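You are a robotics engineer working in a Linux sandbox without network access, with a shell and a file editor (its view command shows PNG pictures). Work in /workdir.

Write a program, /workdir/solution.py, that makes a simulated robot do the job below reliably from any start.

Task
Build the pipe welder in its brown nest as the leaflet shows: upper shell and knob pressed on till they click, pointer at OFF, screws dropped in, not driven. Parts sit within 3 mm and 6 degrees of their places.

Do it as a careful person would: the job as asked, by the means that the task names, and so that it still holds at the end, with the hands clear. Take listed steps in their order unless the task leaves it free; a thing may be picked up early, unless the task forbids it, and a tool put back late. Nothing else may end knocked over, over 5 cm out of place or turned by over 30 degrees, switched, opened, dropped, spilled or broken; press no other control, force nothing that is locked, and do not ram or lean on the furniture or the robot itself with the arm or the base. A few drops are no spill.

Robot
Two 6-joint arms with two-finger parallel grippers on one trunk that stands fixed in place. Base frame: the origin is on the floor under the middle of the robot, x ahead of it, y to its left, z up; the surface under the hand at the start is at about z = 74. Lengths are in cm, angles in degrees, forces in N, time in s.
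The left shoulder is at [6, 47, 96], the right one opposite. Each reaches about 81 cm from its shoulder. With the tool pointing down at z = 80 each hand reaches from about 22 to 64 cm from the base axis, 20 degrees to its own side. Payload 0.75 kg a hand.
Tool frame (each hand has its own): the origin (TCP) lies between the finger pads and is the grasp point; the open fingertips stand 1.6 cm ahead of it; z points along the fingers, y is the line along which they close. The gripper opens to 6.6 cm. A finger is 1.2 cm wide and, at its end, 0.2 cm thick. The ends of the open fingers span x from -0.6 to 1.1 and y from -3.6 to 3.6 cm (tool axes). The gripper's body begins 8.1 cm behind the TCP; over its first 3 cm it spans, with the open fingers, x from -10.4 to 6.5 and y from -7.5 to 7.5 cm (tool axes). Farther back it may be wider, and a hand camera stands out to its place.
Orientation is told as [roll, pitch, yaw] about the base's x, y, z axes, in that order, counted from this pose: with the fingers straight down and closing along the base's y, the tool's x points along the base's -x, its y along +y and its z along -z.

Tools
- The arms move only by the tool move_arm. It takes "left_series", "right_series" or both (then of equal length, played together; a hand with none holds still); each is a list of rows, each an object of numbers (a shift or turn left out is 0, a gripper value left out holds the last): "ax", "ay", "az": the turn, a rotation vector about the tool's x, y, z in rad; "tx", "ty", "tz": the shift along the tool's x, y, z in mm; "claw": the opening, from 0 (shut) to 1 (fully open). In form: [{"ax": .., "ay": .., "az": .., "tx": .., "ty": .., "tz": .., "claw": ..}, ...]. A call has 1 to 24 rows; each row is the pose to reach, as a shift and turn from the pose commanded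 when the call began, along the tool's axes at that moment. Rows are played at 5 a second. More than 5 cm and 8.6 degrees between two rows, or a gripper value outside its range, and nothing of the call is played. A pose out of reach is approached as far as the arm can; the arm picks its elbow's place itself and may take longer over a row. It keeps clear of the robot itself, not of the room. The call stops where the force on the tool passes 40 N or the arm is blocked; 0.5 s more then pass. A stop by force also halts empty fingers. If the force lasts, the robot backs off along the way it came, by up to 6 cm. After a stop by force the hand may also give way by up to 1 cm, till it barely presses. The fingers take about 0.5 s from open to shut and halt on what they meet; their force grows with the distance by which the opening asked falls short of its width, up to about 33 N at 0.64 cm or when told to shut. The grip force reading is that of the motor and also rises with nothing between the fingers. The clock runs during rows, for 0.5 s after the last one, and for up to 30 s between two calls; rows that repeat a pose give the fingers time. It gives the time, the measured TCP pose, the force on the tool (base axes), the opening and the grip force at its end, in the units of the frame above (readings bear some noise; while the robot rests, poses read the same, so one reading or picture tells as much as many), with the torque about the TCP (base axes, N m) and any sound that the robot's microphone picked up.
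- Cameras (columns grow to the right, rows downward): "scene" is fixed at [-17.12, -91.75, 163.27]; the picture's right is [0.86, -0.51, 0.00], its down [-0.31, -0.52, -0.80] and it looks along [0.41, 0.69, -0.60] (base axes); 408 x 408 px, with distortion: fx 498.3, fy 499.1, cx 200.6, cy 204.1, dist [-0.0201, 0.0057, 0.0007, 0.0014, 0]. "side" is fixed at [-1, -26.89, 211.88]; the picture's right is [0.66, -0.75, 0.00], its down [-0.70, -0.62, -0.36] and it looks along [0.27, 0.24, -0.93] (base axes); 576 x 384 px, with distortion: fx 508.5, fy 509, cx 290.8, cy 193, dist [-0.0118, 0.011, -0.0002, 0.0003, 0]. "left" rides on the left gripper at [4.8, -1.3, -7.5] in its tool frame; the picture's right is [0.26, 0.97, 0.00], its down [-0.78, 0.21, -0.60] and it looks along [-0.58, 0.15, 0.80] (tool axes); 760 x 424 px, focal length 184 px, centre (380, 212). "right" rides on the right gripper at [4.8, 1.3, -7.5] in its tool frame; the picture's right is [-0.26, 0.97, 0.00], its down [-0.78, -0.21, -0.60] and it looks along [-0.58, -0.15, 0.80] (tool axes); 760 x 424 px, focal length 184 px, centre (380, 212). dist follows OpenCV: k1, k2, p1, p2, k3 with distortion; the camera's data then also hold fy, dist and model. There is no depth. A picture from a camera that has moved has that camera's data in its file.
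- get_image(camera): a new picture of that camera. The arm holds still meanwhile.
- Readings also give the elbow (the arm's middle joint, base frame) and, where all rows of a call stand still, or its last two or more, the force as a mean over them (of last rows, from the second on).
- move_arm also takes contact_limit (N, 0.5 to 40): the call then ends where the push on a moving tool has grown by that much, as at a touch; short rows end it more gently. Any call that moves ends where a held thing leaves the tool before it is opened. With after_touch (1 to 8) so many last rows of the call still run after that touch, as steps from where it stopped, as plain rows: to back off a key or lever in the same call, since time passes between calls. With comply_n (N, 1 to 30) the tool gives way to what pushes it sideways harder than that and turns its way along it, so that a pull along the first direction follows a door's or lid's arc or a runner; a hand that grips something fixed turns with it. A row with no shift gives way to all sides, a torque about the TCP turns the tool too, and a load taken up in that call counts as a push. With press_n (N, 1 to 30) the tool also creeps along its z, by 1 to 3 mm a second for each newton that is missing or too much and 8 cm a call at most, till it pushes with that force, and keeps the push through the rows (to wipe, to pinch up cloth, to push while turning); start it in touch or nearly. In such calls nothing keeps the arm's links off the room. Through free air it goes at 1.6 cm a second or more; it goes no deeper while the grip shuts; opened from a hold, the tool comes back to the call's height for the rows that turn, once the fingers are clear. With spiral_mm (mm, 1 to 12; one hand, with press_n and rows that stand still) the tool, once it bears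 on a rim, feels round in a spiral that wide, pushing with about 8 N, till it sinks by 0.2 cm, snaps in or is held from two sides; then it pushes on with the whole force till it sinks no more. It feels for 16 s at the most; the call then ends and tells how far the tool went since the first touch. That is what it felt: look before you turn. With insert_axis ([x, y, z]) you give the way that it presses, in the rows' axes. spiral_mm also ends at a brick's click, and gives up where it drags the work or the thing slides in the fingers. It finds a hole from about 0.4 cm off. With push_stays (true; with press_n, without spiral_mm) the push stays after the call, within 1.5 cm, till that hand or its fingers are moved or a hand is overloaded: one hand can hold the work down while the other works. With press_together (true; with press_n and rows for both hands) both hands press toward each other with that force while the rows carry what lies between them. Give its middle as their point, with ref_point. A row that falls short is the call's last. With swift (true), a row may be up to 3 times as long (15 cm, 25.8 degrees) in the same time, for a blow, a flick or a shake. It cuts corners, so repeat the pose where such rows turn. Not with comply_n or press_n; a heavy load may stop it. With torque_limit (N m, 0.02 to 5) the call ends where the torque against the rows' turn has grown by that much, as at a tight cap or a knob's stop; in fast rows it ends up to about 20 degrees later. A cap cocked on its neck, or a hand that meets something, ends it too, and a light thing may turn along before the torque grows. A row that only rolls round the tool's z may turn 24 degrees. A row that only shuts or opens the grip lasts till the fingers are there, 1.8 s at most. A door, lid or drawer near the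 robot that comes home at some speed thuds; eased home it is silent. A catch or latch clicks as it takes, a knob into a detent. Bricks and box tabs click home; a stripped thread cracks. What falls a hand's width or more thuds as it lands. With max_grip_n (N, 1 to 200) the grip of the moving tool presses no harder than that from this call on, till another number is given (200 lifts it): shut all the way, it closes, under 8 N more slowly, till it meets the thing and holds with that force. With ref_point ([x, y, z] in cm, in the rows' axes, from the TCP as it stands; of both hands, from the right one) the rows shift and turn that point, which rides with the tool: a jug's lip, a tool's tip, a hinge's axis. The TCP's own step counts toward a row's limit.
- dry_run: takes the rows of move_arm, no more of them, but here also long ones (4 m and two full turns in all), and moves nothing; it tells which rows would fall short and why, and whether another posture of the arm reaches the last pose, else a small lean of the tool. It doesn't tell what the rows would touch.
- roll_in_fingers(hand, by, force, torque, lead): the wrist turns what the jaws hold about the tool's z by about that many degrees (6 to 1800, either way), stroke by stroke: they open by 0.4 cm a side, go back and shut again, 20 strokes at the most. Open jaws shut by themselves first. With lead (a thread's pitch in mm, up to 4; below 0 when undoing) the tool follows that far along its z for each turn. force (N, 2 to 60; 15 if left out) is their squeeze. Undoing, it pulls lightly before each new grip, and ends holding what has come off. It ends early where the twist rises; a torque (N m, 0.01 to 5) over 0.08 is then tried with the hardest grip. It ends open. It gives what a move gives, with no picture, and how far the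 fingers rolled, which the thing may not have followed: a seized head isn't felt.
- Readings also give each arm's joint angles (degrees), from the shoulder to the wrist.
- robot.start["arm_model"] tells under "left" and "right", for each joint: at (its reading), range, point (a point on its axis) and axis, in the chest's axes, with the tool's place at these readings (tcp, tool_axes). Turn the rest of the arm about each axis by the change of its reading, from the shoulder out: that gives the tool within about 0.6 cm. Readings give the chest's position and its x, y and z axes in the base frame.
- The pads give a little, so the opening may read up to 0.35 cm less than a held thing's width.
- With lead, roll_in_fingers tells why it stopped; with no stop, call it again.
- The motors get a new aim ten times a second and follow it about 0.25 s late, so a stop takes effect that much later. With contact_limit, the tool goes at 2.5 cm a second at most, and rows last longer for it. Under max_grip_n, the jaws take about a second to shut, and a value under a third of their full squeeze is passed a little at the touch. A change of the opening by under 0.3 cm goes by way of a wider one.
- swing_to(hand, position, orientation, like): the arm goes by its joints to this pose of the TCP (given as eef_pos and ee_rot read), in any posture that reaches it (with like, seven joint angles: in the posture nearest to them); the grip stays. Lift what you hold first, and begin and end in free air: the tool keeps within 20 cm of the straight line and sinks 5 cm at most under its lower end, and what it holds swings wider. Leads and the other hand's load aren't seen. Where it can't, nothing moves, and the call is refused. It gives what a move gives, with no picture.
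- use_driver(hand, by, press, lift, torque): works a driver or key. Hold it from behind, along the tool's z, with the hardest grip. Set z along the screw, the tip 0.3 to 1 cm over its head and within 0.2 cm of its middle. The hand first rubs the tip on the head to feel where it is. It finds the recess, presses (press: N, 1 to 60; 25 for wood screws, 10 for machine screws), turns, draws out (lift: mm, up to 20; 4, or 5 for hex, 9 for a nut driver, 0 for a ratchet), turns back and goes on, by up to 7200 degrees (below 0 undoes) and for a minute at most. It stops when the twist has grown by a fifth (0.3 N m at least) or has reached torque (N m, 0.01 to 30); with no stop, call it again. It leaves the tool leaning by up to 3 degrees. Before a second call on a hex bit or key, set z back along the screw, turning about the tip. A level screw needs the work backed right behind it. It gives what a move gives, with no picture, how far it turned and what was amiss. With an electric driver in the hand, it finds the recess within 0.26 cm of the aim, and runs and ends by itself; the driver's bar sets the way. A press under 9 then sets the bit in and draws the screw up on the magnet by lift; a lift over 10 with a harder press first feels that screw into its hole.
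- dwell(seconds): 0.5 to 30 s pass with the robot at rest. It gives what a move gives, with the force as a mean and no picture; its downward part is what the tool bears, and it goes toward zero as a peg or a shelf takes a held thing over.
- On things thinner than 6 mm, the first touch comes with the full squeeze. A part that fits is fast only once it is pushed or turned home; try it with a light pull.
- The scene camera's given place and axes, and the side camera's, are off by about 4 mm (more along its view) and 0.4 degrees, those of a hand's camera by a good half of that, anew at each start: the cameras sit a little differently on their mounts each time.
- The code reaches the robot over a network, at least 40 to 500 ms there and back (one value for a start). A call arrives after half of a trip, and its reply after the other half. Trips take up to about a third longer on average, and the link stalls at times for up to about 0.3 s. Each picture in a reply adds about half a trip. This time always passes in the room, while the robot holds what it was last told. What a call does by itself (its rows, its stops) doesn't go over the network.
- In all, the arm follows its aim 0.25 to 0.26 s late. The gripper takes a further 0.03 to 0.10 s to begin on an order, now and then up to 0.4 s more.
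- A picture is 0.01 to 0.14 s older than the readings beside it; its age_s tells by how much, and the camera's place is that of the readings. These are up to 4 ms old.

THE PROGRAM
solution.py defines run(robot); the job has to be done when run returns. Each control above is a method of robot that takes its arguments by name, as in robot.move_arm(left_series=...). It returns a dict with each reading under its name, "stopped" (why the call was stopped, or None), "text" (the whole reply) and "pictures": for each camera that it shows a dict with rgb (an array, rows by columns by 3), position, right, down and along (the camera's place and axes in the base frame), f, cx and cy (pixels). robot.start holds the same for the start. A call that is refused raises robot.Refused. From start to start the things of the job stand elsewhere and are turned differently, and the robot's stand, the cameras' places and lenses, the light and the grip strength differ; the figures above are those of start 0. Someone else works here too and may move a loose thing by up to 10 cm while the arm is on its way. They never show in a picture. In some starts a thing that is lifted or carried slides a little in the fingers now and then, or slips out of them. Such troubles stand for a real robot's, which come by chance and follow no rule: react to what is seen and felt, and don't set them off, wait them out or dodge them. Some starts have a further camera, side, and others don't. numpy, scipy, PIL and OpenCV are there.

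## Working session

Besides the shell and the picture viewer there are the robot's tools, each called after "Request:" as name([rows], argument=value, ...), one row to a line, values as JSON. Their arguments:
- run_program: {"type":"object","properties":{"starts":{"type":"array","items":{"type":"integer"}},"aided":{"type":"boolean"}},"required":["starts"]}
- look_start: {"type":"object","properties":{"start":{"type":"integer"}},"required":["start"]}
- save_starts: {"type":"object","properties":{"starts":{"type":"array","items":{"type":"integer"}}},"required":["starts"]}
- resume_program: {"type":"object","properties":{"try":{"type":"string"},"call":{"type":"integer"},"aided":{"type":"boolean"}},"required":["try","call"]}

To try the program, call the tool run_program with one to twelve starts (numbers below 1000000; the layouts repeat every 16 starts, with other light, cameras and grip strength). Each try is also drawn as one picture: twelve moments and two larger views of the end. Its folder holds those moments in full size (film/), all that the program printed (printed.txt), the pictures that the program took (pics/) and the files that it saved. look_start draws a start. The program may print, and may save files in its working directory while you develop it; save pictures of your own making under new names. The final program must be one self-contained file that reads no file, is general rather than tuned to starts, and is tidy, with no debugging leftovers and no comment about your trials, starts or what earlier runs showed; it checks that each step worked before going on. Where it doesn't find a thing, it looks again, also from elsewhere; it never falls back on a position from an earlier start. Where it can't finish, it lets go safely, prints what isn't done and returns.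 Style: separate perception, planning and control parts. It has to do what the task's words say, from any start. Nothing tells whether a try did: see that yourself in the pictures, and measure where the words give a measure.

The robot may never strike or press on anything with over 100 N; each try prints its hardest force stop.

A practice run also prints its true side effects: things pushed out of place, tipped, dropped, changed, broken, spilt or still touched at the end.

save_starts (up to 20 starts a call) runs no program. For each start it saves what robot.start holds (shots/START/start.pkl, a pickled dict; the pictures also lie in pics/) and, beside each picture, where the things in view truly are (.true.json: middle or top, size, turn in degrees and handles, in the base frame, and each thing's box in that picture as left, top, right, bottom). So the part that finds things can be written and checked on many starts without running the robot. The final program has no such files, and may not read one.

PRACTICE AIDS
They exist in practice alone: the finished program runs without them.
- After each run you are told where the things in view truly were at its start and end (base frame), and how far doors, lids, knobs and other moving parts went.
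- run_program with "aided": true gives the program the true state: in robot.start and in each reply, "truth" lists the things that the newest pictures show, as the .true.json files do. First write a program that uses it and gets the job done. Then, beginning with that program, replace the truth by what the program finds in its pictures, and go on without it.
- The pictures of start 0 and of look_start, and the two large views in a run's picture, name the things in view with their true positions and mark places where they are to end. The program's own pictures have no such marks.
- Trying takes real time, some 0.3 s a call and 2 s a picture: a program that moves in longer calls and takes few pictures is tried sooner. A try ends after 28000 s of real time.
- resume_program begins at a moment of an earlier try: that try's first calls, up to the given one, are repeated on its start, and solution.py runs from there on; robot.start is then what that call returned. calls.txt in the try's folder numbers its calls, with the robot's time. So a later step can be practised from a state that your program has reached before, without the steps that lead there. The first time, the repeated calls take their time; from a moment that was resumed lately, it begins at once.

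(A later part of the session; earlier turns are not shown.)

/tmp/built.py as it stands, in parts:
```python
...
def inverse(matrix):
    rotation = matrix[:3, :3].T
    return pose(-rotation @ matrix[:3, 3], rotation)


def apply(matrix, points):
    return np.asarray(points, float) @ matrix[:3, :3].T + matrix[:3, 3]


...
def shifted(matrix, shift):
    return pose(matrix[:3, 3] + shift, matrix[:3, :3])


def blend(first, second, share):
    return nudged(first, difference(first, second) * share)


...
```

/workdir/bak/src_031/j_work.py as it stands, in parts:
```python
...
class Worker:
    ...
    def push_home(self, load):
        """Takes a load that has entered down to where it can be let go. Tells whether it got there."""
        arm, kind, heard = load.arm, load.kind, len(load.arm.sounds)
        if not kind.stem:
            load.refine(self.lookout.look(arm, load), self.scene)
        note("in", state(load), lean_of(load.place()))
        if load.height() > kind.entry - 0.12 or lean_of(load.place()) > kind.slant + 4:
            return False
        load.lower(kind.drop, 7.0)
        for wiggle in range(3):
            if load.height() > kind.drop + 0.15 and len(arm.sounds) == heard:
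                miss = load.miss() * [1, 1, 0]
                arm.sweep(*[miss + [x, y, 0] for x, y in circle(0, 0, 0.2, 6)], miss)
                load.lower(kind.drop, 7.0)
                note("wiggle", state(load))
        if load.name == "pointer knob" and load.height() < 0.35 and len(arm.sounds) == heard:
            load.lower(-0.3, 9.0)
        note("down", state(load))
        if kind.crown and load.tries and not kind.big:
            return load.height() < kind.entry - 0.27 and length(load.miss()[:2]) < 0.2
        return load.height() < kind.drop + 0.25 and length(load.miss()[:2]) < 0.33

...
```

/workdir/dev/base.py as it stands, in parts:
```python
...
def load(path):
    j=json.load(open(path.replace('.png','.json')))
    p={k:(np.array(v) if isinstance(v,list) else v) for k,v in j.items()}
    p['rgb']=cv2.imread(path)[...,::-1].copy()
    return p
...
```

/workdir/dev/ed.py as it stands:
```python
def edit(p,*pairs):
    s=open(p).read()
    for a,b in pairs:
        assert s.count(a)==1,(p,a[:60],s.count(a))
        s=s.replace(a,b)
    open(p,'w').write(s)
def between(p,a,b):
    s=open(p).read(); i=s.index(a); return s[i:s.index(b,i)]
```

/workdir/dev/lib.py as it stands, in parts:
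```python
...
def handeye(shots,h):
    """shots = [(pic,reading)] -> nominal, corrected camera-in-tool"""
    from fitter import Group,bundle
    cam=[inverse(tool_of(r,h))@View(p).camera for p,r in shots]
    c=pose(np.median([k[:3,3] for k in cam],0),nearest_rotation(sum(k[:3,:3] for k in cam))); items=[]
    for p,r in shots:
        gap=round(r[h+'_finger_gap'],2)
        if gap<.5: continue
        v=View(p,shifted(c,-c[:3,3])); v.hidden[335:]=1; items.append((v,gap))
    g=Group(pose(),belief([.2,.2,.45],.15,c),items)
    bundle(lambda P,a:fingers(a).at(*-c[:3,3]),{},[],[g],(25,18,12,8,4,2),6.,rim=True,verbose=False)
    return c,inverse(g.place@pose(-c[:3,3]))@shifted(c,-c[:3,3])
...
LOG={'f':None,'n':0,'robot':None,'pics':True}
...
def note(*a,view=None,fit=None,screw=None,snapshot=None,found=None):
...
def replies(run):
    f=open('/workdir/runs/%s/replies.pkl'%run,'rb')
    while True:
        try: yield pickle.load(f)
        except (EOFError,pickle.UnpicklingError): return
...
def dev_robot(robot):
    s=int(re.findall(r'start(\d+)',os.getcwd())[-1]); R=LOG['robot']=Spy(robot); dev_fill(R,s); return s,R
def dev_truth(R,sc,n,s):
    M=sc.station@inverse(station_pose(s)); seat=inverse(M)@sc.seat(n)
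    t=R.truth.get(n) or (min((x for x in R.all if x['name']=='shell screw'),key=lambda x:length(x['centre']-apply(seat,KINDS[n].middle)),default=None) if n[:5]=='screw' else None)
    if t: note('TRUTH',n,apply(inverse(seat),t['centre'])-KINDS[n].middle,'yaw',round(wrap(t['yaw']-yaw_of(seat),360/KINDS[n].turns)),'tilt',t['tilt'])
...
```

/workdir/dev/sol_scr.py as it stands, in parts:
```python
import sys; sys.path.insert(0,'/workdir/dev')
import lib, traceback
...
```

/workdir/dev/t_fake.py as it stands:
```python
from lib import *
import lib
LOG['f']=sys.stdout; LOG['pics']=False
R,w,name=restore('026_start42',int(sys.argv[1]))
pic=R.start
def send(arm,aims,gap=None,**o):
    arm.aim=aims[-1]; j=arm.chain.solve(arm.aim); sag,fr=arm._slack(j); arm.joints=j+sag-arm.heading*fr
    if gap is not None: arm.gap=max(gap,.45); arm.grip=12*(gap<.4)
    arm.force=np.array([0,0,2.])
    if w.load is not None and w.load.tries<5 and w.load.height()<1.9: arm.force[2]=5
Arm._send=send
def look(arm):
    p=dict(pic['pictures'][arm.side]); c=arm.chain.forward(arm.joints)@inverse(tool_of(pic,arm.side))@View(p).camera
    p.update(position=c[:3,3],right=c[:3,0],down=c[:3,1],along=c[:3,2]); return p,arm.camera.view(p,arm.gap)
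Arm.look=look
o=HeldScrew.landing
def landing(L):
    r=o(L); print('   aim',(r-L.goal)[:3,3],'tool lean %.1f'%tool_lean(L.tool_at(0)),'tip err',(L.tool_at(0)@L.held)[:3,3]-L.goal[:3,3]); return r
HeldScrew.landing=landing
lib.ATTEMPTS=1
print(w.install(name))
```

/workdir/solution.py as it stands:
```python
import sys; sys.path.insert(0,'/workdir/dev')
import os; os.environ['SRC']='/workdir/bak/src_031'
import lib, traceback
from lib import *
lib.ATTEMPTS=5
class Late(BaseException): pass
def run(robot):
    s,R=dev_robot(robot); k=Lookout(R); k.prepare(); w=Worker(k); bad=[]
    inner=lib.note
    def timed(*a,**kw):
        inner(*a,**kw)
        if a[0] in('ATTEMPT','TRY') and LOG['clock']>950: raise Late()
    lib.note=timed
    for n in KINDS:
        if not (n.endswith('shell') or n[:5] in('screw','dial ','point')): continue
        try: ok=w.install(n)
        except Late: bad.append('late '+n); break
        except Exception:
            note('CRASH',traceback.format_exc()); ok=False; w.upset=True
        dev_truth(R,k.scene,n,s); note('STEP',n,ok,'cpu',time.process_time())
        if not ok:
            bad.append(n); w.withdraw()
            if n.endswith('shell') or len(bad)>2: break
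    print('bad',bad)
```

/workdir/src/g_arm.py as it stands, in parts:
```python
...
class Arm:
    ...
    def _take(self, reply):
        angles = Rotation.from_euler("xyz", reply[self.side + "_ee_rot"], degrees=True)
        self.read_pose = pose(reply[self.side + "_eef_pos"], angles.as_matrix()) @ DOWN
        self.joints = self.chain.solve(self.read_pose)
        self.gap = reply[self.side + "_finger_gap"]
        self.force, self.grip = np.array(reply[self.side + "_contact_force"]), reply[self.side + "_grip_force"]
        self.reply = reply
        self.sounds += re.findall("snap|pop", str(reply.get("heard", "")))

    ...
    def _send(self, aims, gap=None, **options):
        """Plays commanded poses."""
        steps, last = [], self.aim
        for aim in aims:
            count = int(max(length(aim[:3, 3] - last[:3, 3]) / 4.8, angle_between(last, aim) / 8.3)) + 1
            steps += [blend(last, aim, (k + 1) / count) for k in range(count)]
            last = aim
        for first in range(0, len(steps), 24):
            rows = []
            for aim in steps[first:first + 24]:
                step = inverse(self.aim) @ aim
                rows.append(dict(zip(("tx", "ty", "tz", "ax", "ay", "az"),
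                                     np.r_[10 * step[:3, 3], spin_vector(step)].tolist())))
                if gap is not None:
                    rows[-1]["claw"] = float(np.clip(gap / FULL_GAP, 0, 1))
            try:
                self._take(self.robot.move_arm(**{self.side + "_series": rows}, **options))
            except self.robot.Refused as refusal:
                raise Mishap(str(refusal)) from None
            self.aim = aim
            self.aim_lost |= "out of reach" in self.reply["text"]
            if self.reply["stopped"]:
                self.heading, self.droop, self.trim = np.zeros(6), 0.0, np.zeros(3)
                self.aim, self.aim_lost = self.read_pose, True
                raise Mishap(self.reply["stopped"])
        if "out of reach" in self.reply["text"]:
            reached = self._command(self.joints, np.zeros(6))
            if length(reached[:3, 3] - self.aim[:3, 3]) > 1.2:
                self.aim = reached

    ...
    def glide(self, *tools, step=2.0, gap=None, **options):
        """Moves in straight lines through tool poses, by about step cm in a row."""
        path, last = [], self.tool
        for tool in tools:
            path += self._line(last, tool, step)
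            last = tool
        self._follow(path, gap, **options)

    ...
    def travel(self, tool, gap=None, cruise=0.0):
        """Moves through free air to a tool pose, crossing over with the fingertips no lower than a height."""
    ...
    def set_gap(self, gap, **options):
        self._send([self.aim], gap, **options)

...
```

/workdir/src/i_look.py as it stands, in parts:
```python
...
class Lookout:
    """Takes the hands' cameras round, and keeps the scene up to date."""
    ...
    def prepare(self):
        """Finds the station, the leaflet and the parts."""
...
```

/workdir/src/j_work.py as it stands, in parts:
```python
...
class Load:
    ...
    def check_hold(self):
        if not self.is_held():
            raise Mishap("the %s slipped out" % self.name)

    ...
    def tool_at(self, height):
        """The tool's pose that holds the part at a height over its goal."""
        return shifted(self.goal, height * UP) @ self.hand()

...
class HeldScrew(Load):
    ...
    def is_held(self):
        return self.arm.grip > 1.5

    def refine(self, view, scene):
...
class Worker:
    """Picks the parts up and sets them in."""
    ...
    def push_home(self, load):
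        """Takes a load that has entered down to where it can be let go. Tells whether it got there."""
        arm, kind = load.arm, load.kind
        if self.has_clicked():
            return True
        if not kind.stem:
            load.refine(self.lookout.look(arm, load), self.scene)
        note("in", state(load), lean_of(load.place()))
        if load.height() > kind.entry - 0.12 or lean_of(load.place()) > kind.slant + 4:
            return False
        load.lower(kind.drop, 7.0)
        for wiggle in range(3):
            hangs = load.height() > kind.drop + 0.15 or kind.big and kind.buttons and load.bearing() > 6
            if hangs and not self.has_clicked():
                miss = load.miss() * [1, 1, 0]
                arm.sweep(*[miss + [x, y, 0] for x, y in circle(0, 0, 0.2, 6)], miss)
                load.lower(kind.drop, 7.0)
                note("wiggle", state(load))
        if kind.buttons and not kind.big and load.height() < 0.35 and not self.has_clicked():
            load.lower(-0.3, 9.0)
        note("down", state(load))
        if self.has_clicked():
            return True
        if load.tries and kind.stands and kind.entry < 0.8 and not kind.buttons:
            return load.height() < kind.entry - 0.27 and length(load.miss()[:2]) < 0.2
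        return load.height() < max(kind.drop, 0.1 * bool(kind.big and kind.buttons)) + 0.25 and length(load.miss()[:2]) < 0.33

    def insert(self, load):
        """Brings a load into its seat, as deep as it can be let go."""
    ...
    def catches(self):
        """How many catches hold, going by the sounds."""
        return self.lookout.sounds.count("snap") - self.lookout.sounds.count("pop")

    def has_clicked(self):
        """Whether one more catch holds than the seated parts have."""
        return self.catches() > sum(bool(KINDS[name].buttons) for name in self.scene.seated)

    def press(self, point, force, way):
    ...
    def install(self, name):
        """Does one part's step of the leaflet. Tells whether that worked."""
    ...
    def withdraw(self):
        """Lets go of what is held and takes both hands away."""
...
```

```bash
cd /workdir && cat > /tmp/e2.py <<'EOF'
import sys; sys.path.insert(0,'/workdir/dev')
from ed import *
edit('/workdir/src/j_work.py',
('''max(kind.drop, 0.1 * bool(kind.big and kind.buttons)) + 0.25''','''kind.drop + 0.25'''),
('''    def has_clicked(self):
        """Whether one more catch holds than the seated parts have."""
        return self.catches() > sum(bool(KINDS[name].buttons) for name in self.scene.seated)
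''','''    def has_clicked(self, load):
        """Whether a load's catch has taken."""
        return bool(load.kind.buttons) and self.catches() > sum(bool(KINDS[name].buttons) for name in self.scene.seated)
'''))
s=open('/workdir/src/j_work.py').read().replace('self.has_clicked()','self.has_clicked(load)'); open('/workdir/src/j_work.py','w').write(s)
EOF
python /tmp/e2.py; sed -n '/def push_home/,/def insert/p' src/j_work.py; cat src/d_scene.py; cat src/dc_screw.py
```

```text
    def push_home(self, load):
        """Takes a load that has entered down to where it can be let go. Tells whether it got there."""
        arm, kind = load.arm, load.kind
        if self.has_clicked(load):
            return True
        if not kind.stem:
            load.refine(self.lookout.look(arm, load), self.scene)
        note("in", state(load), lean_of(load.place()))
        if load.height() > kind.entry - 0.12 or lean_of(load.place()) > kind.slant + 4:
            return False
        load.lower(kind.drop, 7.0)
        for wiggle in range(3):
            hangs = load.height() > kind.drop + 0.15 or kind.big and kind.buttons and load.bearing() > 6
            if hangs and not self.has_clicked(load):
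                miss = load.miss() * [1, 1, 0]
                arm.sweep(*[miss + [x, y, 0] for x, y in circle(0, 0, 0.2, 6)], miss)
                load.lower(kind.drop, 7.0)
                note("wiggle", state(load))
        if kind.buttons and not kind.big and load.height() < 0.35 and not self.has_clicked(load):
            load.lower(-0.3, 9.0)
        note("down", state(load))
        if self.has_clicked(load):
            return True
        if load.tries and kind.stands and kind.entry < 0.8 and not kind.buttons:
            return load.height() < kind.entry - 0.27 and length(load.miss()[:2]) < 0.2
        return load.height() < kind.drop + 0.25 and length(load.miss()[:2]) < 0.33

    def insert(self, load):


class Relief:
    """The height and the colour of everything on the bench, on a grid in the station's frame."""

    CELL = 0.1
    CORNER = np.array([-62.0, -32.0])
    SIZE = (1240, 760)

    def __init__(self, station, solids):
        self.station, self.to_station = station, inverse(station)
        solid = join(solids).moved(self.to_station)
        self.tops, self.colours = np.r_[0, solid.faces[..., 2].max(1).clip(0)], np.r_[[(0, 0, 0)], solid.colours]
        self.faces = np.zeros(self.SIZE[::-1], np.uint16)
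        cells = np.rint((solid.faces[..., :2] - self.CORNER) / self.CELL * 8).astype(np.int32)
        for face in np.argsort(self.tops[1:]):
            cv2.fillConvexPoly(self.faces, cells[face], int(face + 1), cv2.LINE_8, 3)
        self.heights = self.tops.astype(np.float32)[self.faces]
        self._grown = {}

    def picture(self, view):
        """The colours that a view should show (black where they aren't known), and where it shows side walls."""
        lens = np.array([[view.focal[0], 0, view.centre[0]], [0, view.focal[1], view.centre[1]], [0, 0, 1]])
        seen, levels = np.zeros(view.hidden.shape, np.uint16), np.zeros(view.hidden.shape, np.float32)
        for level in np.arange(0, min(self.tops.max(), 6.0), 0.2):
            plane = np.c_[self.station[:3, :2] * self.CELL, apply(self.station, np.r_[self.CORNER, level]) - view.eye]
            faces = cv2.warpPerspective(self.faces, lens @ view.camera[:3, :3].T @ plane, tuple(map(int, view.size)),
                                        flags=cv2.INTER_NEAREST)
            hit = (self.tops > level - 0.05)[faces]
            seen[hit], levels[hit] = faces[hit], level
        seen[view.rays(view.pixels())[..., 2] > -0.2] = 0
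        return self.colours.astype(np.float32)[seen], self.tops[seen] > levels + 0.18

    def height(self, points, margin):
        """The greatest height within a margin round each point, and the points' own heights."""
        if margin not in self._grown:
            size = 2 * int(round(margin / self.CELL)) + 1
            disc = cv2.getStructuringElement(cv2.MORPH_ELLIPSE if margin < 1 else cv2.MORPH_RECT, (size, size))
            self._grown[margin] = cv2.dilate(self.heights, disc)
        local = apply(self.to_station, points)
        cells = np.clip(np.rint((local[:, :2] - self.CORNER) / self.CELL).astype(int), 0, np.array(self.SIZE) - 1)
        return self._grown[margin][cells[:, 1], cells[:, 0]], local[:, 2]

    def room(self, points, margin):
        """How far some points could sink before one of them met something."""
        below, own = self.height(points, margin)
        return float((own - below).min())


def settle(kind, place, ground, bias=(0, 0, 0)):
    """The pose in which a part comes to rest on the ground: flat, or tipped over a step.

    bias shifts its centre of weight.
    """
    for step in range(3):
        points, centre = apply(place, kind.skin), apply(place, kind.middle)
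        below, own = ground.height(points, 0.0)
        if np.ptp(below) < 0.1 and step == 0:
            return shifted(place, (below - own).max() * UP)
        near = below - own > (below - own).max() - 1.2
        levers = (points[near] - centre - bias)[:, :2]
        limit = 0.1 if kind.big else 0.22
        lift, *slope = linprog([1, 0, 0], -np.c_[np.ones(len(levers)), levers], (own - below)[near],
                               bounds=[(None, None), (-limit, limit), (-limit, limit)]).x
        pivot = centre + bias
        place = pose(pivot + lift * UP, spin([slope[1], -slope[0], 0])) @ pose(-pivot) @ place
        if length(slope) < 0.03:
            break
    return place


class Scene:
    """Where the station and the parts are, as far as that is known."""

    def __init__(self, station):
        self.station = station
        self.leaflet = station @ flat_pose(-2, 18, 0)
        self.places = {name: station @ kind.home for name, kind in KINDS.items() if kind.home is not None}
        self.seated = []

    def shell(self):
        return self.places["lower shell"] if "lower shell" in self.seated else self.station @ SHELL_IN_NEST

    def seat(self, name):
        return (self.station @ SHELL_IN_NEST if name == "lower shell" else self.shell()) @ KINDS[name].seat

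    def seat_part(self, name, place=None):
        """Notes a part as seated. If its place was measured, all that is built moves with it."""
        self.places[name] = self.seat(name)
        self.seated += [] if name in self.seated else [name]
        if place is not None:
            self.places.update({other: place @ inverse(KINDS[name].seat) @ KINDS[other].seat for other in self.seated})

    def loose(self):
        """The parts that lie about, or whose places aren't known."""
        return [name for name, kind in KINDS.items() if name not in self.seated and not self.at_home(name)]

    def at_home(self, name):
        home = KINDS[name].home
        return home is not None and name in self.places and length((self.station @ home - self.places[name])[:3, 3]) < 0.6

    def in_seat(self, name):
        """Whether a part sits in its seat. One with a catch rests a little high until it is pressed."""
        kind = KINDS[name]
        aside, lift, turned = kind.offset(self.places[name], self.seat(name))
        return aside < 0.28 and lift < (0.45 if kind.buttons else 0.28) and turned < (6 if kind.big else 9)

    def over_seat(self, name):
        """Whether a part has gone part of the way into its seat."""
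        aside, lift, turned = KINDS[name].offset(self.places[name], self.seat(name))
        return aside < 0.45 and lift < 1.6 and turned < (13 if KINDS[name].big else 22)

    def stands(self, name):
        """The poses in which something holds a part: its seat, and its holder if it has one."""
        return [self.seat(name)] + ([] if KINDS[name].home is None else [self.station @ KINDS[name].home])

    def middle(self, name):
        return apply(self.places[name], KINDS[name].middle)

    def solids(self, without=(), near=None, radius=12.0):
        return [KINDS[name].shape.moved(place) for name, place in self.places.items() if name not in without
                and (near is None or length(self.middle(name) - near) < radius + KINDS[name].radius)]

    def backdrop(self, without=(), near=None, radius=6.0):
        """What may stand before or behind a part."""
        return join([(BENCH_TOP + STATION).moved(self.station)] + self.solids(without, near, radius))

    def relief(self, without=()):
        return Relief(self.station, [STATION.moved(self.station), LEAFLET_ROOM.moved(self.leaflet)]
                      + self.solids(without))


class RodSight:
    """A thin held part in some pictures. The fingers hide most of its edges, so it is found by its two ends,
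    which stay put in the pictures while the ground moves.

    head and end tell how far its upper and lower ends lie from where they are expected, across the picture
    and up along the part. place is its expected pose in the last view.
    """

    STEP = 0.025
    HEAD = PIVOT = np.array([0.0, 0.0, 2.56])

    def __init__(self, views, place):
        self.views, self.place = views, place
        ray = unit(apply(place, self.HEAD / 2) - views[-1].eye)
        across = unit(np.cross(place[:3, 2], ray))
        self.axes = np.array([across, np.cross(ray, across)])
        self.slant = float(place[:3, 2] @ self.axes[1])
        self.head, self.end = np.zeros((2, 2))
        self.head_noise = self.end_noise = 1.0

    def _colours(self, point, offsets):
        pixels = self.views[-1].project(apply(self.place, point) + offsets @ self.axes)
        return np.array([view.colours(pixels) for view in self.views])

    def pose(self, slide, swing, closing):
        """The part's likeliest pose, if it may have slid and its tip swung by so much since it was last measured."""
        pivot = apply(self.place, self.PIVOT)
        information = belief(slide, np.degrees(swing / self.PIVOT[2])) + np.outer(*[np.r_[closing, 0, 0, 0] / 0.02] * 2)
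        pull = np.zeros(6)
        for point, offset, noise in ((self.HEAD, self.head, self.head_noise), (np.zeros(3), self.end, self.end_noise)):
            rows = np.c_[self.axes, np.cross(apply(self.place, point) - pivot, self.axes)] / noise
            information, pull = information + rows.T @ rows, pull + rows.T @ offset / noise
        return nudged(self.place @ pose(self.PIVOT), np.linalg.solve(information, pull)) @ pose(-self.PIVOT)


class ScrewSight(RodSight):
    """A held screw. Its shank shows as a band of one colour, unlike what lies to either side of it.

    sunk: how much of it a hole hides. clarity: how sharply the band ends.
    """

    CONTRASTS = np.array([[0.12, 0.12, 0.12], [0.7, -0.7, 0], [0.45, 0.45, -0.9]])

    def __init__(self, views, place, sunk=0.0):
        super().__init__(views, place)
        span = (self.HEAD[2] - sunk) * self.slant
        rises, sides = np.arange(max(span - 0.6, 0.3), -1.0, -self.STEP), np.arange(-0.7, 0.71, self.STEP)
        middles = np.stack(np.broadcast_arrays(sides[:, None] * (1 - rises / max(span, 0.7)), rises), -1)
        votes = self._votes(sunk * UP, middles, (rises > 0.15) & (rises < 0.8))
        scores = np.cumsum(votes, 1) * self.STEP - 0.4 * rises ** 2 - 1.0 * sides[:, None] ** 2
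        side, end = np.unravel_index(scores.argmax(), scores.shape)
        self.end = middles[side, end] - [0, 0.04]
        self.clarity = float(votes[side, max(end - 12, 0):end + 1].mean() - votes[side, end:end + 12].mean())
        self.end_noise = 0.05 / np.clip(self.clarity, 0.1, 0.9) ** 1.5

    def _votes(self, origin, middles, shank):
        """For points on some lines from the head, how much more they look like its shank than like the ground."""
        left, *inner, right = (self._colours(origin, middles + [side, 0]) @ self.CONTRASTS.T
                               for side in (-0.25, -0.06, 0, 0.06, 0.25))
        inner, between = np.mean(inner, 0), right - left
        spread = np.sum(between ** 2, -1)
        ground = left + np.clip(np.sum((inner - left) * between, -1) / (spread + 1), 0.1, 0.9)[..., None] * between
        own = np.median(inner[:, :, shank], (0, 2))[:, None]
        contrast = own - ground
        strength = np.sum(contrast ** 2, -1)
        share = np.clip(np.sum((inner - ground) * contrast, -1) / (strength + 1), 0, 1)
        grey = np.interp(np.linalg.norm(own[..., 1:], axis=-1) / (own[..., 0] + 5), (0.8, 1.8), (1, 0))
        return ((2 * share * grey - 1) * strength / (strength + 200 + 0.15 * spread)).mean(0)


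class StemSight(RodSight):
    """A held indicator. Its ends are where its hue stops."""

    HEAD, PIVOT = np.array([0.0, 0.0, 2.8]), np.array([0.0, 0.0, 1.95])

    def __init__(self, views, place, kind):
        super().__init__(views, place)
        extent = (apply(place, kind.shape.corners()) - apply(place, self.PIVOT)) @ self.axes[1]
        rises = np.arange(extent.min() - 1.0, extent.max() + 0.6, self.STEP)
        offsets = np.stack(np.broadcast_arrays(np.array([-0.12, 0, 0.12])[:, None], rises), -1)
        colours, channel = self._colours(self.PIVOT, offsets), int(np.argmax(kind.colours[0]))
        rest = np.delete(colours, channel, -1).max(-1) * (1.25 if channel == 0 else 1.0)
        hue = (colours[..., channel] - rest) / (colours.sum(-1) + 40)
        hue = hue.max(1).min(0)
        own = np.median(hue[np.abs(rises) < 0.2])
        if own > 0.06:
            votes = np.clip(hue / own - 0.55, -0.25, 0.25) * self.STEP
            sums = np.cumsum(votes)
            head = rises[(sums - 0.1 * (rises - extent.max()) ** 2).argmax()] - extent.max() + 0.04
            end = rises[(sums + 0.05 * (rises - extent.min()) ** 2).argmin()] - extent.min() - 0.13
            if abs(end) > 0.2:
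                self.head, self.end, self.head_noise, self.end_noise = np.array([0, head]), np.array([0, end]), 0.15, 0.08


class Litter(Stock):
    """Finds a fallen screw. It shows as a short grey streak, unlike the ground round it, with one end thicker.

    PATTERN: points along and across the screw from its middle, and how much a streak counts at each.
    """

    CELL = 0.125
    PATTERN = np.array([(along, 0, 0.1) for along in np.linspace(-1.15, 1.25, 10)]
                       + [(along, side, -0.04) for along in np.linspace(-1.2, 0.6, 6) for side in (-0.36, 0.36)]
                       + [(along, side, 0.03) for along in (1.12, 1.28) for side in (-0.17, 0.17)]
                       + [(along, side, -0.06) for along in (-1.15, -0.95) for side in (-0.22, 0.22)]
                       + [(along, 0, -0.1) for along in (-2.0, -1.7, -1.5, 1.55, 1.75, 2.0)]
                       + [(1.2, side, -0.04) for side in (-0.5, 0.5)])

    def __init__(self, scene, views, name):
        super().__init__(scene, views, [name])
        self.hide(join([LABEL.moved(scene.seat("upper shell"))] + [
            KINDS[other].shape.moved(scene.places[other]) for other in scene.seated if KINDS[other].weight]), 1)
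        self.kind, self.streaks = KINDS[name], [self._streaks(evidence) for evidence in self.evidences]
        level, highest = (self.ground.height(self.points.reshape(-1, 3), margin)[0].reshape(self.points.shape[:2])
                          for margin in (0.0, 0.7))
        self.points[..., 2] = scene.station[2, 3] + level + 0.22
        brink = apply(inverse(scene.station), self.points)[..., 1] < BENCH_EDGE
        self.uneven = np.clip(2 * (highest - cv2.erode(level, np.ones((9, 9), np.uint8)) + brink) - 0.3, 0, 1)

    @staticmethod
    def _streaks(evidence):
        """How much each pixel looks like a thin grey thing."""
        rgb = evidence.rgb.clip(0, 255).astype(np.uint8)
        own, ground = rgb.astype(np.float32), cv2.medianBlur(rgb, 15).astype(np.float32)
        tint, ground_tint = tint_of(own), tint_of(ground)
        brighter = (own - ground).mean(2) / (ground.mean(2) + 20)
        contrast = np.hypot(np.maximum(brighter / 0.22, -brighter / 0.7),
                            (ground_tint - tint).clip(0) / (0.008 + 0.4 * ground_tint))
        grey = np.clip((0.12 + 0.9 * ground_tint - tint) / 0.1, 0, 1) * np.clip((own.max(2) - 45) / 25, 0, 1)
        return contrast.clip(0, 1) * grey * np.clip(0.6 + 10 * evidence.surprise.astype(np.float32), 0, 1)

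    def _seen(self, points):
        """How clearly the views show a streak at some points."""
        total, weight = 0.0, 0.1
        for evidence, streaks in zip(self.evidences, self.streaks):
            worth, pixels = evidence.worth(points)[1], evidence.view.project(points).astype(np.float32)
            total, weight = total + worth * cv2.remap(streaks, pixels, None, cv2.INTER_LINEAR), weight + worth
        return total / weight

    def _improve(self, flat):
        """The best score and pose near a guess: a screw's middle, and the yaw and the slope toward its head."""
        guess, changes = flat, np.array(list(itertools.product((0, -1, 1), repeat=5))) * [0.15, 0.15, 0.2, 0.12, 0.18]
        for step in (1, 1, 0.6, 0.6, 0.35, 0.35, 0.2):
            guesses = guess + step * changes
            axes = Rotation.from_euler("yz", guesses[:, [4, 3]] * [-1, 1]).as_matrix().transpose(0, 2, 1)
            scores = self._seen(guesses[:, None, :3] + self.PATTERN[:, :2] @ axes[:, :2]) @ self.PATTERN[:, 2]
            scores -= np.abs(guesses - flat) @ [0, 0, 0.15, 0, 0.12] + (guesses[:, 2] < flat[2] - 0.07)
            guess = guesses[scores.argmax()]
        if (np.abs(guess - flat)[[2, 4]] < 0.2).all():
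            guess[[2, 4]] = flat[[2, 4]]
        place = flat_pose(*guess[:3], np.degrees(guess[3])) @ turn("y", 90 - np.degrees(guess[4]))
        return scores.max(), place @ pose(-self.kind.middle)

    def find(self, near, reach):
        """The pose of the screw within reach of a point, or None."""
        inside = np.linalg.norm((self.points - near)[..., :2], axis=2) < reach
        if not inside.any() or not self.evidences:
            return None
        window = tuple(np.s_[max(cells.min() - 17, 0):cells.max() + 18] for cells in np.nonzero(inside))
        points, uneven, yaws, scores = self.points[window], self.uneven[window], np.arange(0, 360, 10), []
        chart = self._seen(points).astype(np.float32)
        for yaw in yaws:
            kernel = np.zeros((35, 35), np.float32)
            cells = np.rint(self.PATTERN[:, :2] @ turn("z", -yaw)[:2, :2] / self.CELL).astype(int) + 17
            np.add.at(kernel, (cells[:, 1], cells[:, 0]), self.PATTERN[:, 2])
            scores.append(cv2.filter2D(chart, -1, kernel))
        best = np.where(inside[window], np.max(scores, 0) - 0.12 * uneven, -1)
        yaws, found = yaws[np.argmax(scores, 0)] + yaw_of(self.scene.station), []
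        while len(found) < 10 and best.max() > -1:
            cell = np.unravel_index(best.argmax(), best.shape)
            for flip in (0, 180):
                score, place = self._improve(np.r_[points[cell], np.radians(yaws[cell] + flip), 0.05])
                found.append((score - 0.2 * uneven[cell], place))
            best[np.linalg.norm((points - points[cell])[..., :2], axis=2) < 1.5] = -1
        score, place = max(found, key=lambda item: item[0])
        note("litter", score, apply(inverse(self.scene.station), apply(place, self.kind.middle)), lean_of(place), found=found)
        return place if score > 0.5 else None
```

```bash
cd /workdir && grep -h " out " runs/031*/log.txt | awk '{print $(NF-1), $NF}' | sort -n | awk '{printf "%s/%s ", $1, $2}'; echo; grep -h " rod " runs/031*/log.txt | awk '{print $4}' | sort -n | uniq -c | tr '\n' ' '; echo; grep -h "STOPPED" runs/029*/log.txt runs/031*/log.txt | cut -d' ' -f4- | sed 's/row [0-9]*//' | cut -c1-90 | sort | uniq -c; python - <<'EOF'
import sys; sys.path.insert(0,'/workdir/dev')
from lib import *
# grip reading with nothing between shut fingers
out=[]
for s in range(44,56):
    for k,kw,o in replies('029_start%d'%s):
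        if o and k=='move_arm':
            h=[x[:-7] for x in kw if x.endswith('_series')][0]
            if o[h+'_finger_gap']<0.12: out.append((s,o[h+'_finger_gap'],o[h+'_grip_force']))
import collections
print(collections.Counter((g,round(f)) for s,g,f in out).most_common(30))
EOF
```

```text
come/out come/out 0.23/4.00 0.34/10.40 0.35/7.40 0.36/8.10 0.37/11.20 0.38/7.60 0.40/12.20 0.43/10.90 0.43/11.60 0.43/11.70 0.43/11.80 0.43/13.50 0.43/14.20 0.43/14.70 0.43/14.90 0.44/10.20 0.44/11.10 0.44/11.10 0.44/12.10 0.44/13.10 0.44/13.30 0.44/13.30 0.44/14.10 0.44/14.10 0.44/14.60 0.44/14.70 0.44/15.30 0.44/16.40 0.44/16.60 0.44/16.60 0.45/10.90 0.45/11.30 0.45/12.80 0.45/13.20 0.45/14.50 0.45/14.50 0.45/14.50 0.45/15.90 0.45/8.70 0.46/10.50 0.46/9.70 0.47/17.60 0.47/18.10 0.48/14.20 0.48/14.40 0.48/14.60 0.48/16.30 0.48/17.70 0.48/18.70 0.50/11.40 0.50/12.70 0.50/13.80 0.50/14.40 0.50/15.50 
      1 0.23       1 0.32       3 0.35       5 0.37       3 0.38       1 0.40       1 0.42      17 0.43      42 0.44      36 0.45       3 0.46       2 0.47       8 0.48       5 0.50 
      1 stopped in  (left hand): the force on the tool passed its limit at 40 N (the readings are 
     11 stopped in  (left hand): the held thing left the tool; the commanded pose is now the measu
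      1 stopped in  (right hand): the force on the tool passed its limit at 40 N (the readings are
      3 stopped in  (right hand): the held thing left the tool; the commanded pose is now the meas
[((0.0, 26), 167), ((0.06, 33), 135), ((0.07, 33), 72), ((0.0, 23), 65), ((0.0, 21), 53), ((0.08, 31), 50), ((0.0, 18), 49), ((0.08, 33), 48), ((0.0, 22), 43), ((0.09, 29), 23), ((0.1, 28), 22), ((0.0, 25), 22), ((0.07, 32), 20), ((0.08, 25), 15), ((0.1, 24), 12), ((0.0, 20), 9), ((0.06, 32), 8), ((0.08, 34), 6), ((0.0, 19), 6), ((0.08, 32), 5), ((0.0, 24), 5), ((0.06, 34), 5), ((0.07, 34), 3), ((0.08, 30), 3), ((0.11, 0), 2), ((0.08, 24), 2), ((0.08, 26), 2), ((0.09, 30), 1), ((0.1, 27), 1), ((0.0, 27), 1)]
```

```bash
cd /workdir && cat > /tmp/e3.py <<'EOF'
import sys; sys.path.insert(0,'/workdir/dev')
from ed import *
edit('/workdir/src/j_work.py',
('''        return self.arm.grip > 1.5
''','''        return self.arm.grip > 1.5 and self.arm.gap > 0.04
'''))
EOF
python /tmp/e3.py
cat > dev/sol_drop.py <<'EOF'
import sys; sys.path.insert(0,'/workdir/dev')
import lib, traceback
from lib import *
lib.ATTEMPTS=7
class Late(BaseException): pass
def run(robot):
    s,R=dev_robot(robot); k=Lookout(R); k.prepare(); w=Worker(k); bad=[]
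    inner=lib.note
    def timed(*a,**kw):
        inner(*a,**kw)
        if a[0]=='ATTEMPT' and LOG['clock']>2200: raise Late()
    lib.note=timed
    aim=Worker.aim_screw
    def dropping(self,load):
        if load.name=='screw 5' and not LOG.get('dropped'):
            LOG['dropped']=1; arm=load.arm
            if s%3==1:
                aim(self,load); arm.glide(shifted(load.tool_at(load.kind.entry+.8),self.scene.station[:3,:3]@[-1.2,0,0]))
            if s%3==2:
                arm.travel(blend(arm.tool,load.tool_at(load.kind.entry+1.2),.6),None,CRUISE+2)
            note('DEVDROP',apply(inverse(self.scene.station),apply(arm.tool,TIP)))
            arm.set_gap(1.4); arm.set_gap(0.15); load.check_hold()
        return aim(self,load)
    Worker.aim_screw=dropping
    for n in KINDS:
        try: ok=w.install(n)
        except Late: bad.append('late '+n); break
        except Exception:
            note('CRASH',traceback.format_exc()); ok=False; w.upset=True
        dev_truth(R,k.scene,n,s); note('STEP',n,ok,'cpu',time.process_time())
        if not ok:
            bad.append(n); w.withdraw()
            if n.endswith('shell') or len(bad)>2: break
    w.withdraw(); print('bad',bad)
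EOF
cd dev && timeout 500 python t_fake.py 562 2>&1 | tail -8; cd ..; cat build.py; python build.py /tmp/sol_test.py
```

```text
0 c562 look left 0.06 573 [0.0 0.0 0.0|0.0 0.0 0.0] 
0 c562 measure upper shell 0.03 252 [0.4 0.2 0.2|0.0 0.0 -0.0] 
   aim [-0.255 -0.     0.   ] tool lean 24.0 tip err [0. 0. 0.]
0 c562 TRY screw 1 IN [-2.26 -0.29] (0.3 -2.3 -5.1 F2) 
0 c562 look left 0.08 549 [0.0 0.0 0.0|0.0 0.0 0.0] 
0 c562 hole [0.00 -0.04] 0.01 0.45 (0.3 -2.3 -5.1 F2) 
0 c562 MISHAP the screw 1 doesn't go in 
False
"""src/*.py -> solution.py, without the development notes"""
import ast,glob,sys,builtins,symtable
out=[]
for f in sorted(glob.glob('/workdir/src/*.py')):
    text=open(f).read(); lines=text.split('\n'); drop=set()
    for node in ast.walk(ast.parse(text)):
        dev=(isinstance(node,ast.Expr) and isinstance(node.value,ast.Call) and getattr(node.value.func,'id','')=='note'
             or isinstance(node,ast.Assign) and getattr(node.targets[0],'id','')=='trace'
             or isinstance(node,ast.AugAssign) and getattr(node.target,'id','')=='trace')
        if dev: drop|=set(range(node.lineno-1,node.end_lineno))
    out.append('\n'.join(l for i,l in enumerate(lines) if i not in drop).strip('\n'))
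text='\n\n\n'.join(out)+'\n'; compile(text,'solution.py','exec')
top=symtable.symtable(text,'s','exec'); defined={s.get_name() for s in top.get_symbols() if s.is_assigned() or s.is_imported() or s.is_namespace()}; used=set()
def walk(t):
    for s in t.get_symbols():
        if s.is_referenced() and (s.is_global() or t is top): used.add(s.get_name())
        elif t is not top and t.get_type()=='function' and s.is_local() and not s.is_referenced() and not s.is_parameter() and s.get_name()!='_' and not any(s.get_name() in c.get_identifiers() for c in t.get_children()): print('unused local',t.get_name(),s.get_name())
    for c in t.get_children(): walk(c)
walk(top)
print('undefined',used-defined-set(dir(builtins)),'unused',defined-used)
print('long',[(i+1,len(l)) for i,l in enumerate(text.split('\n')) if len(l)>120])
open(sys.argv[1] if len(sys.argv)>1 else '/workdir/solution.py','w').write(text); print(len(text.split('\n')),'lines')
unused local convex_pieces first
unused local main_colours areas
unused local plate edge
unused local station_shape pin
unused local station_shape holder
unused local shell_wall end
unused local shell_wall axis
unused local shell_wall repeats
unused local shell_wall cut
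unused local lower_shell_shape boss
unused local lower_shell_shape post
unused local alike flip
unused local __init__ tolerance
unused local loose kind
unused local genexpr rim
unused local __init__ dimmest
unused local __init__ ring
unused local _stood head
unused local chart where
unused local _colours pixels
unused local lead step
unused local rise start
unused local finger_points inner
unused local finger_points outer
unused local grasps_of costs
unused local grasps_of opening
unused local lower step
unused local approach step
unused local carry attempt
unused local feel_round toward
unused local feel_round middle
unused local try_entry attempt
unused local push_home wiggle
unused local press step
unused local install mishap
unused local withdraw attempt
undefined set() unused {'run', 'wrap'}
long [(186, 127), (472, 122), (493, 121), (872, 122), (962, 124), (985, 124), (1023, 121), (1040, 125), (1050, 122), (1250, 128), (1359, 122), (1635, 123), (1856, 122), (1911, 121), (1960, 126), (2086, 121), (2170, 122), (2235, 123), (2299, 123), (2347, 122), (2432, 121), (2710, 122)]
3004 lines
```

```bash
cd /workdir && cp -r src bak/src_032 && sed "s#^import lib, traceback#import os; os.environ['SRC']='/workdir/bak/src_032'\nimport lib, traceback#" dev/sol_drop.py > solution.py && head -5 solution.py && python -c "import ast;ast.parse(open('solution.py').read())" && df -h /workdir /tmp | tail -2
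```

```text
import sys; sys.path.insert(0,'/workdir/dev')
import os; os.environ['SRC']='/workdir/bak/src_032'
import lib, traceback
from lib import *
lib.ATTEMPTS=7
/dev/vda        252G   28G   54G  34% /
/dev/vda        252G   28G   54G  34% /
```

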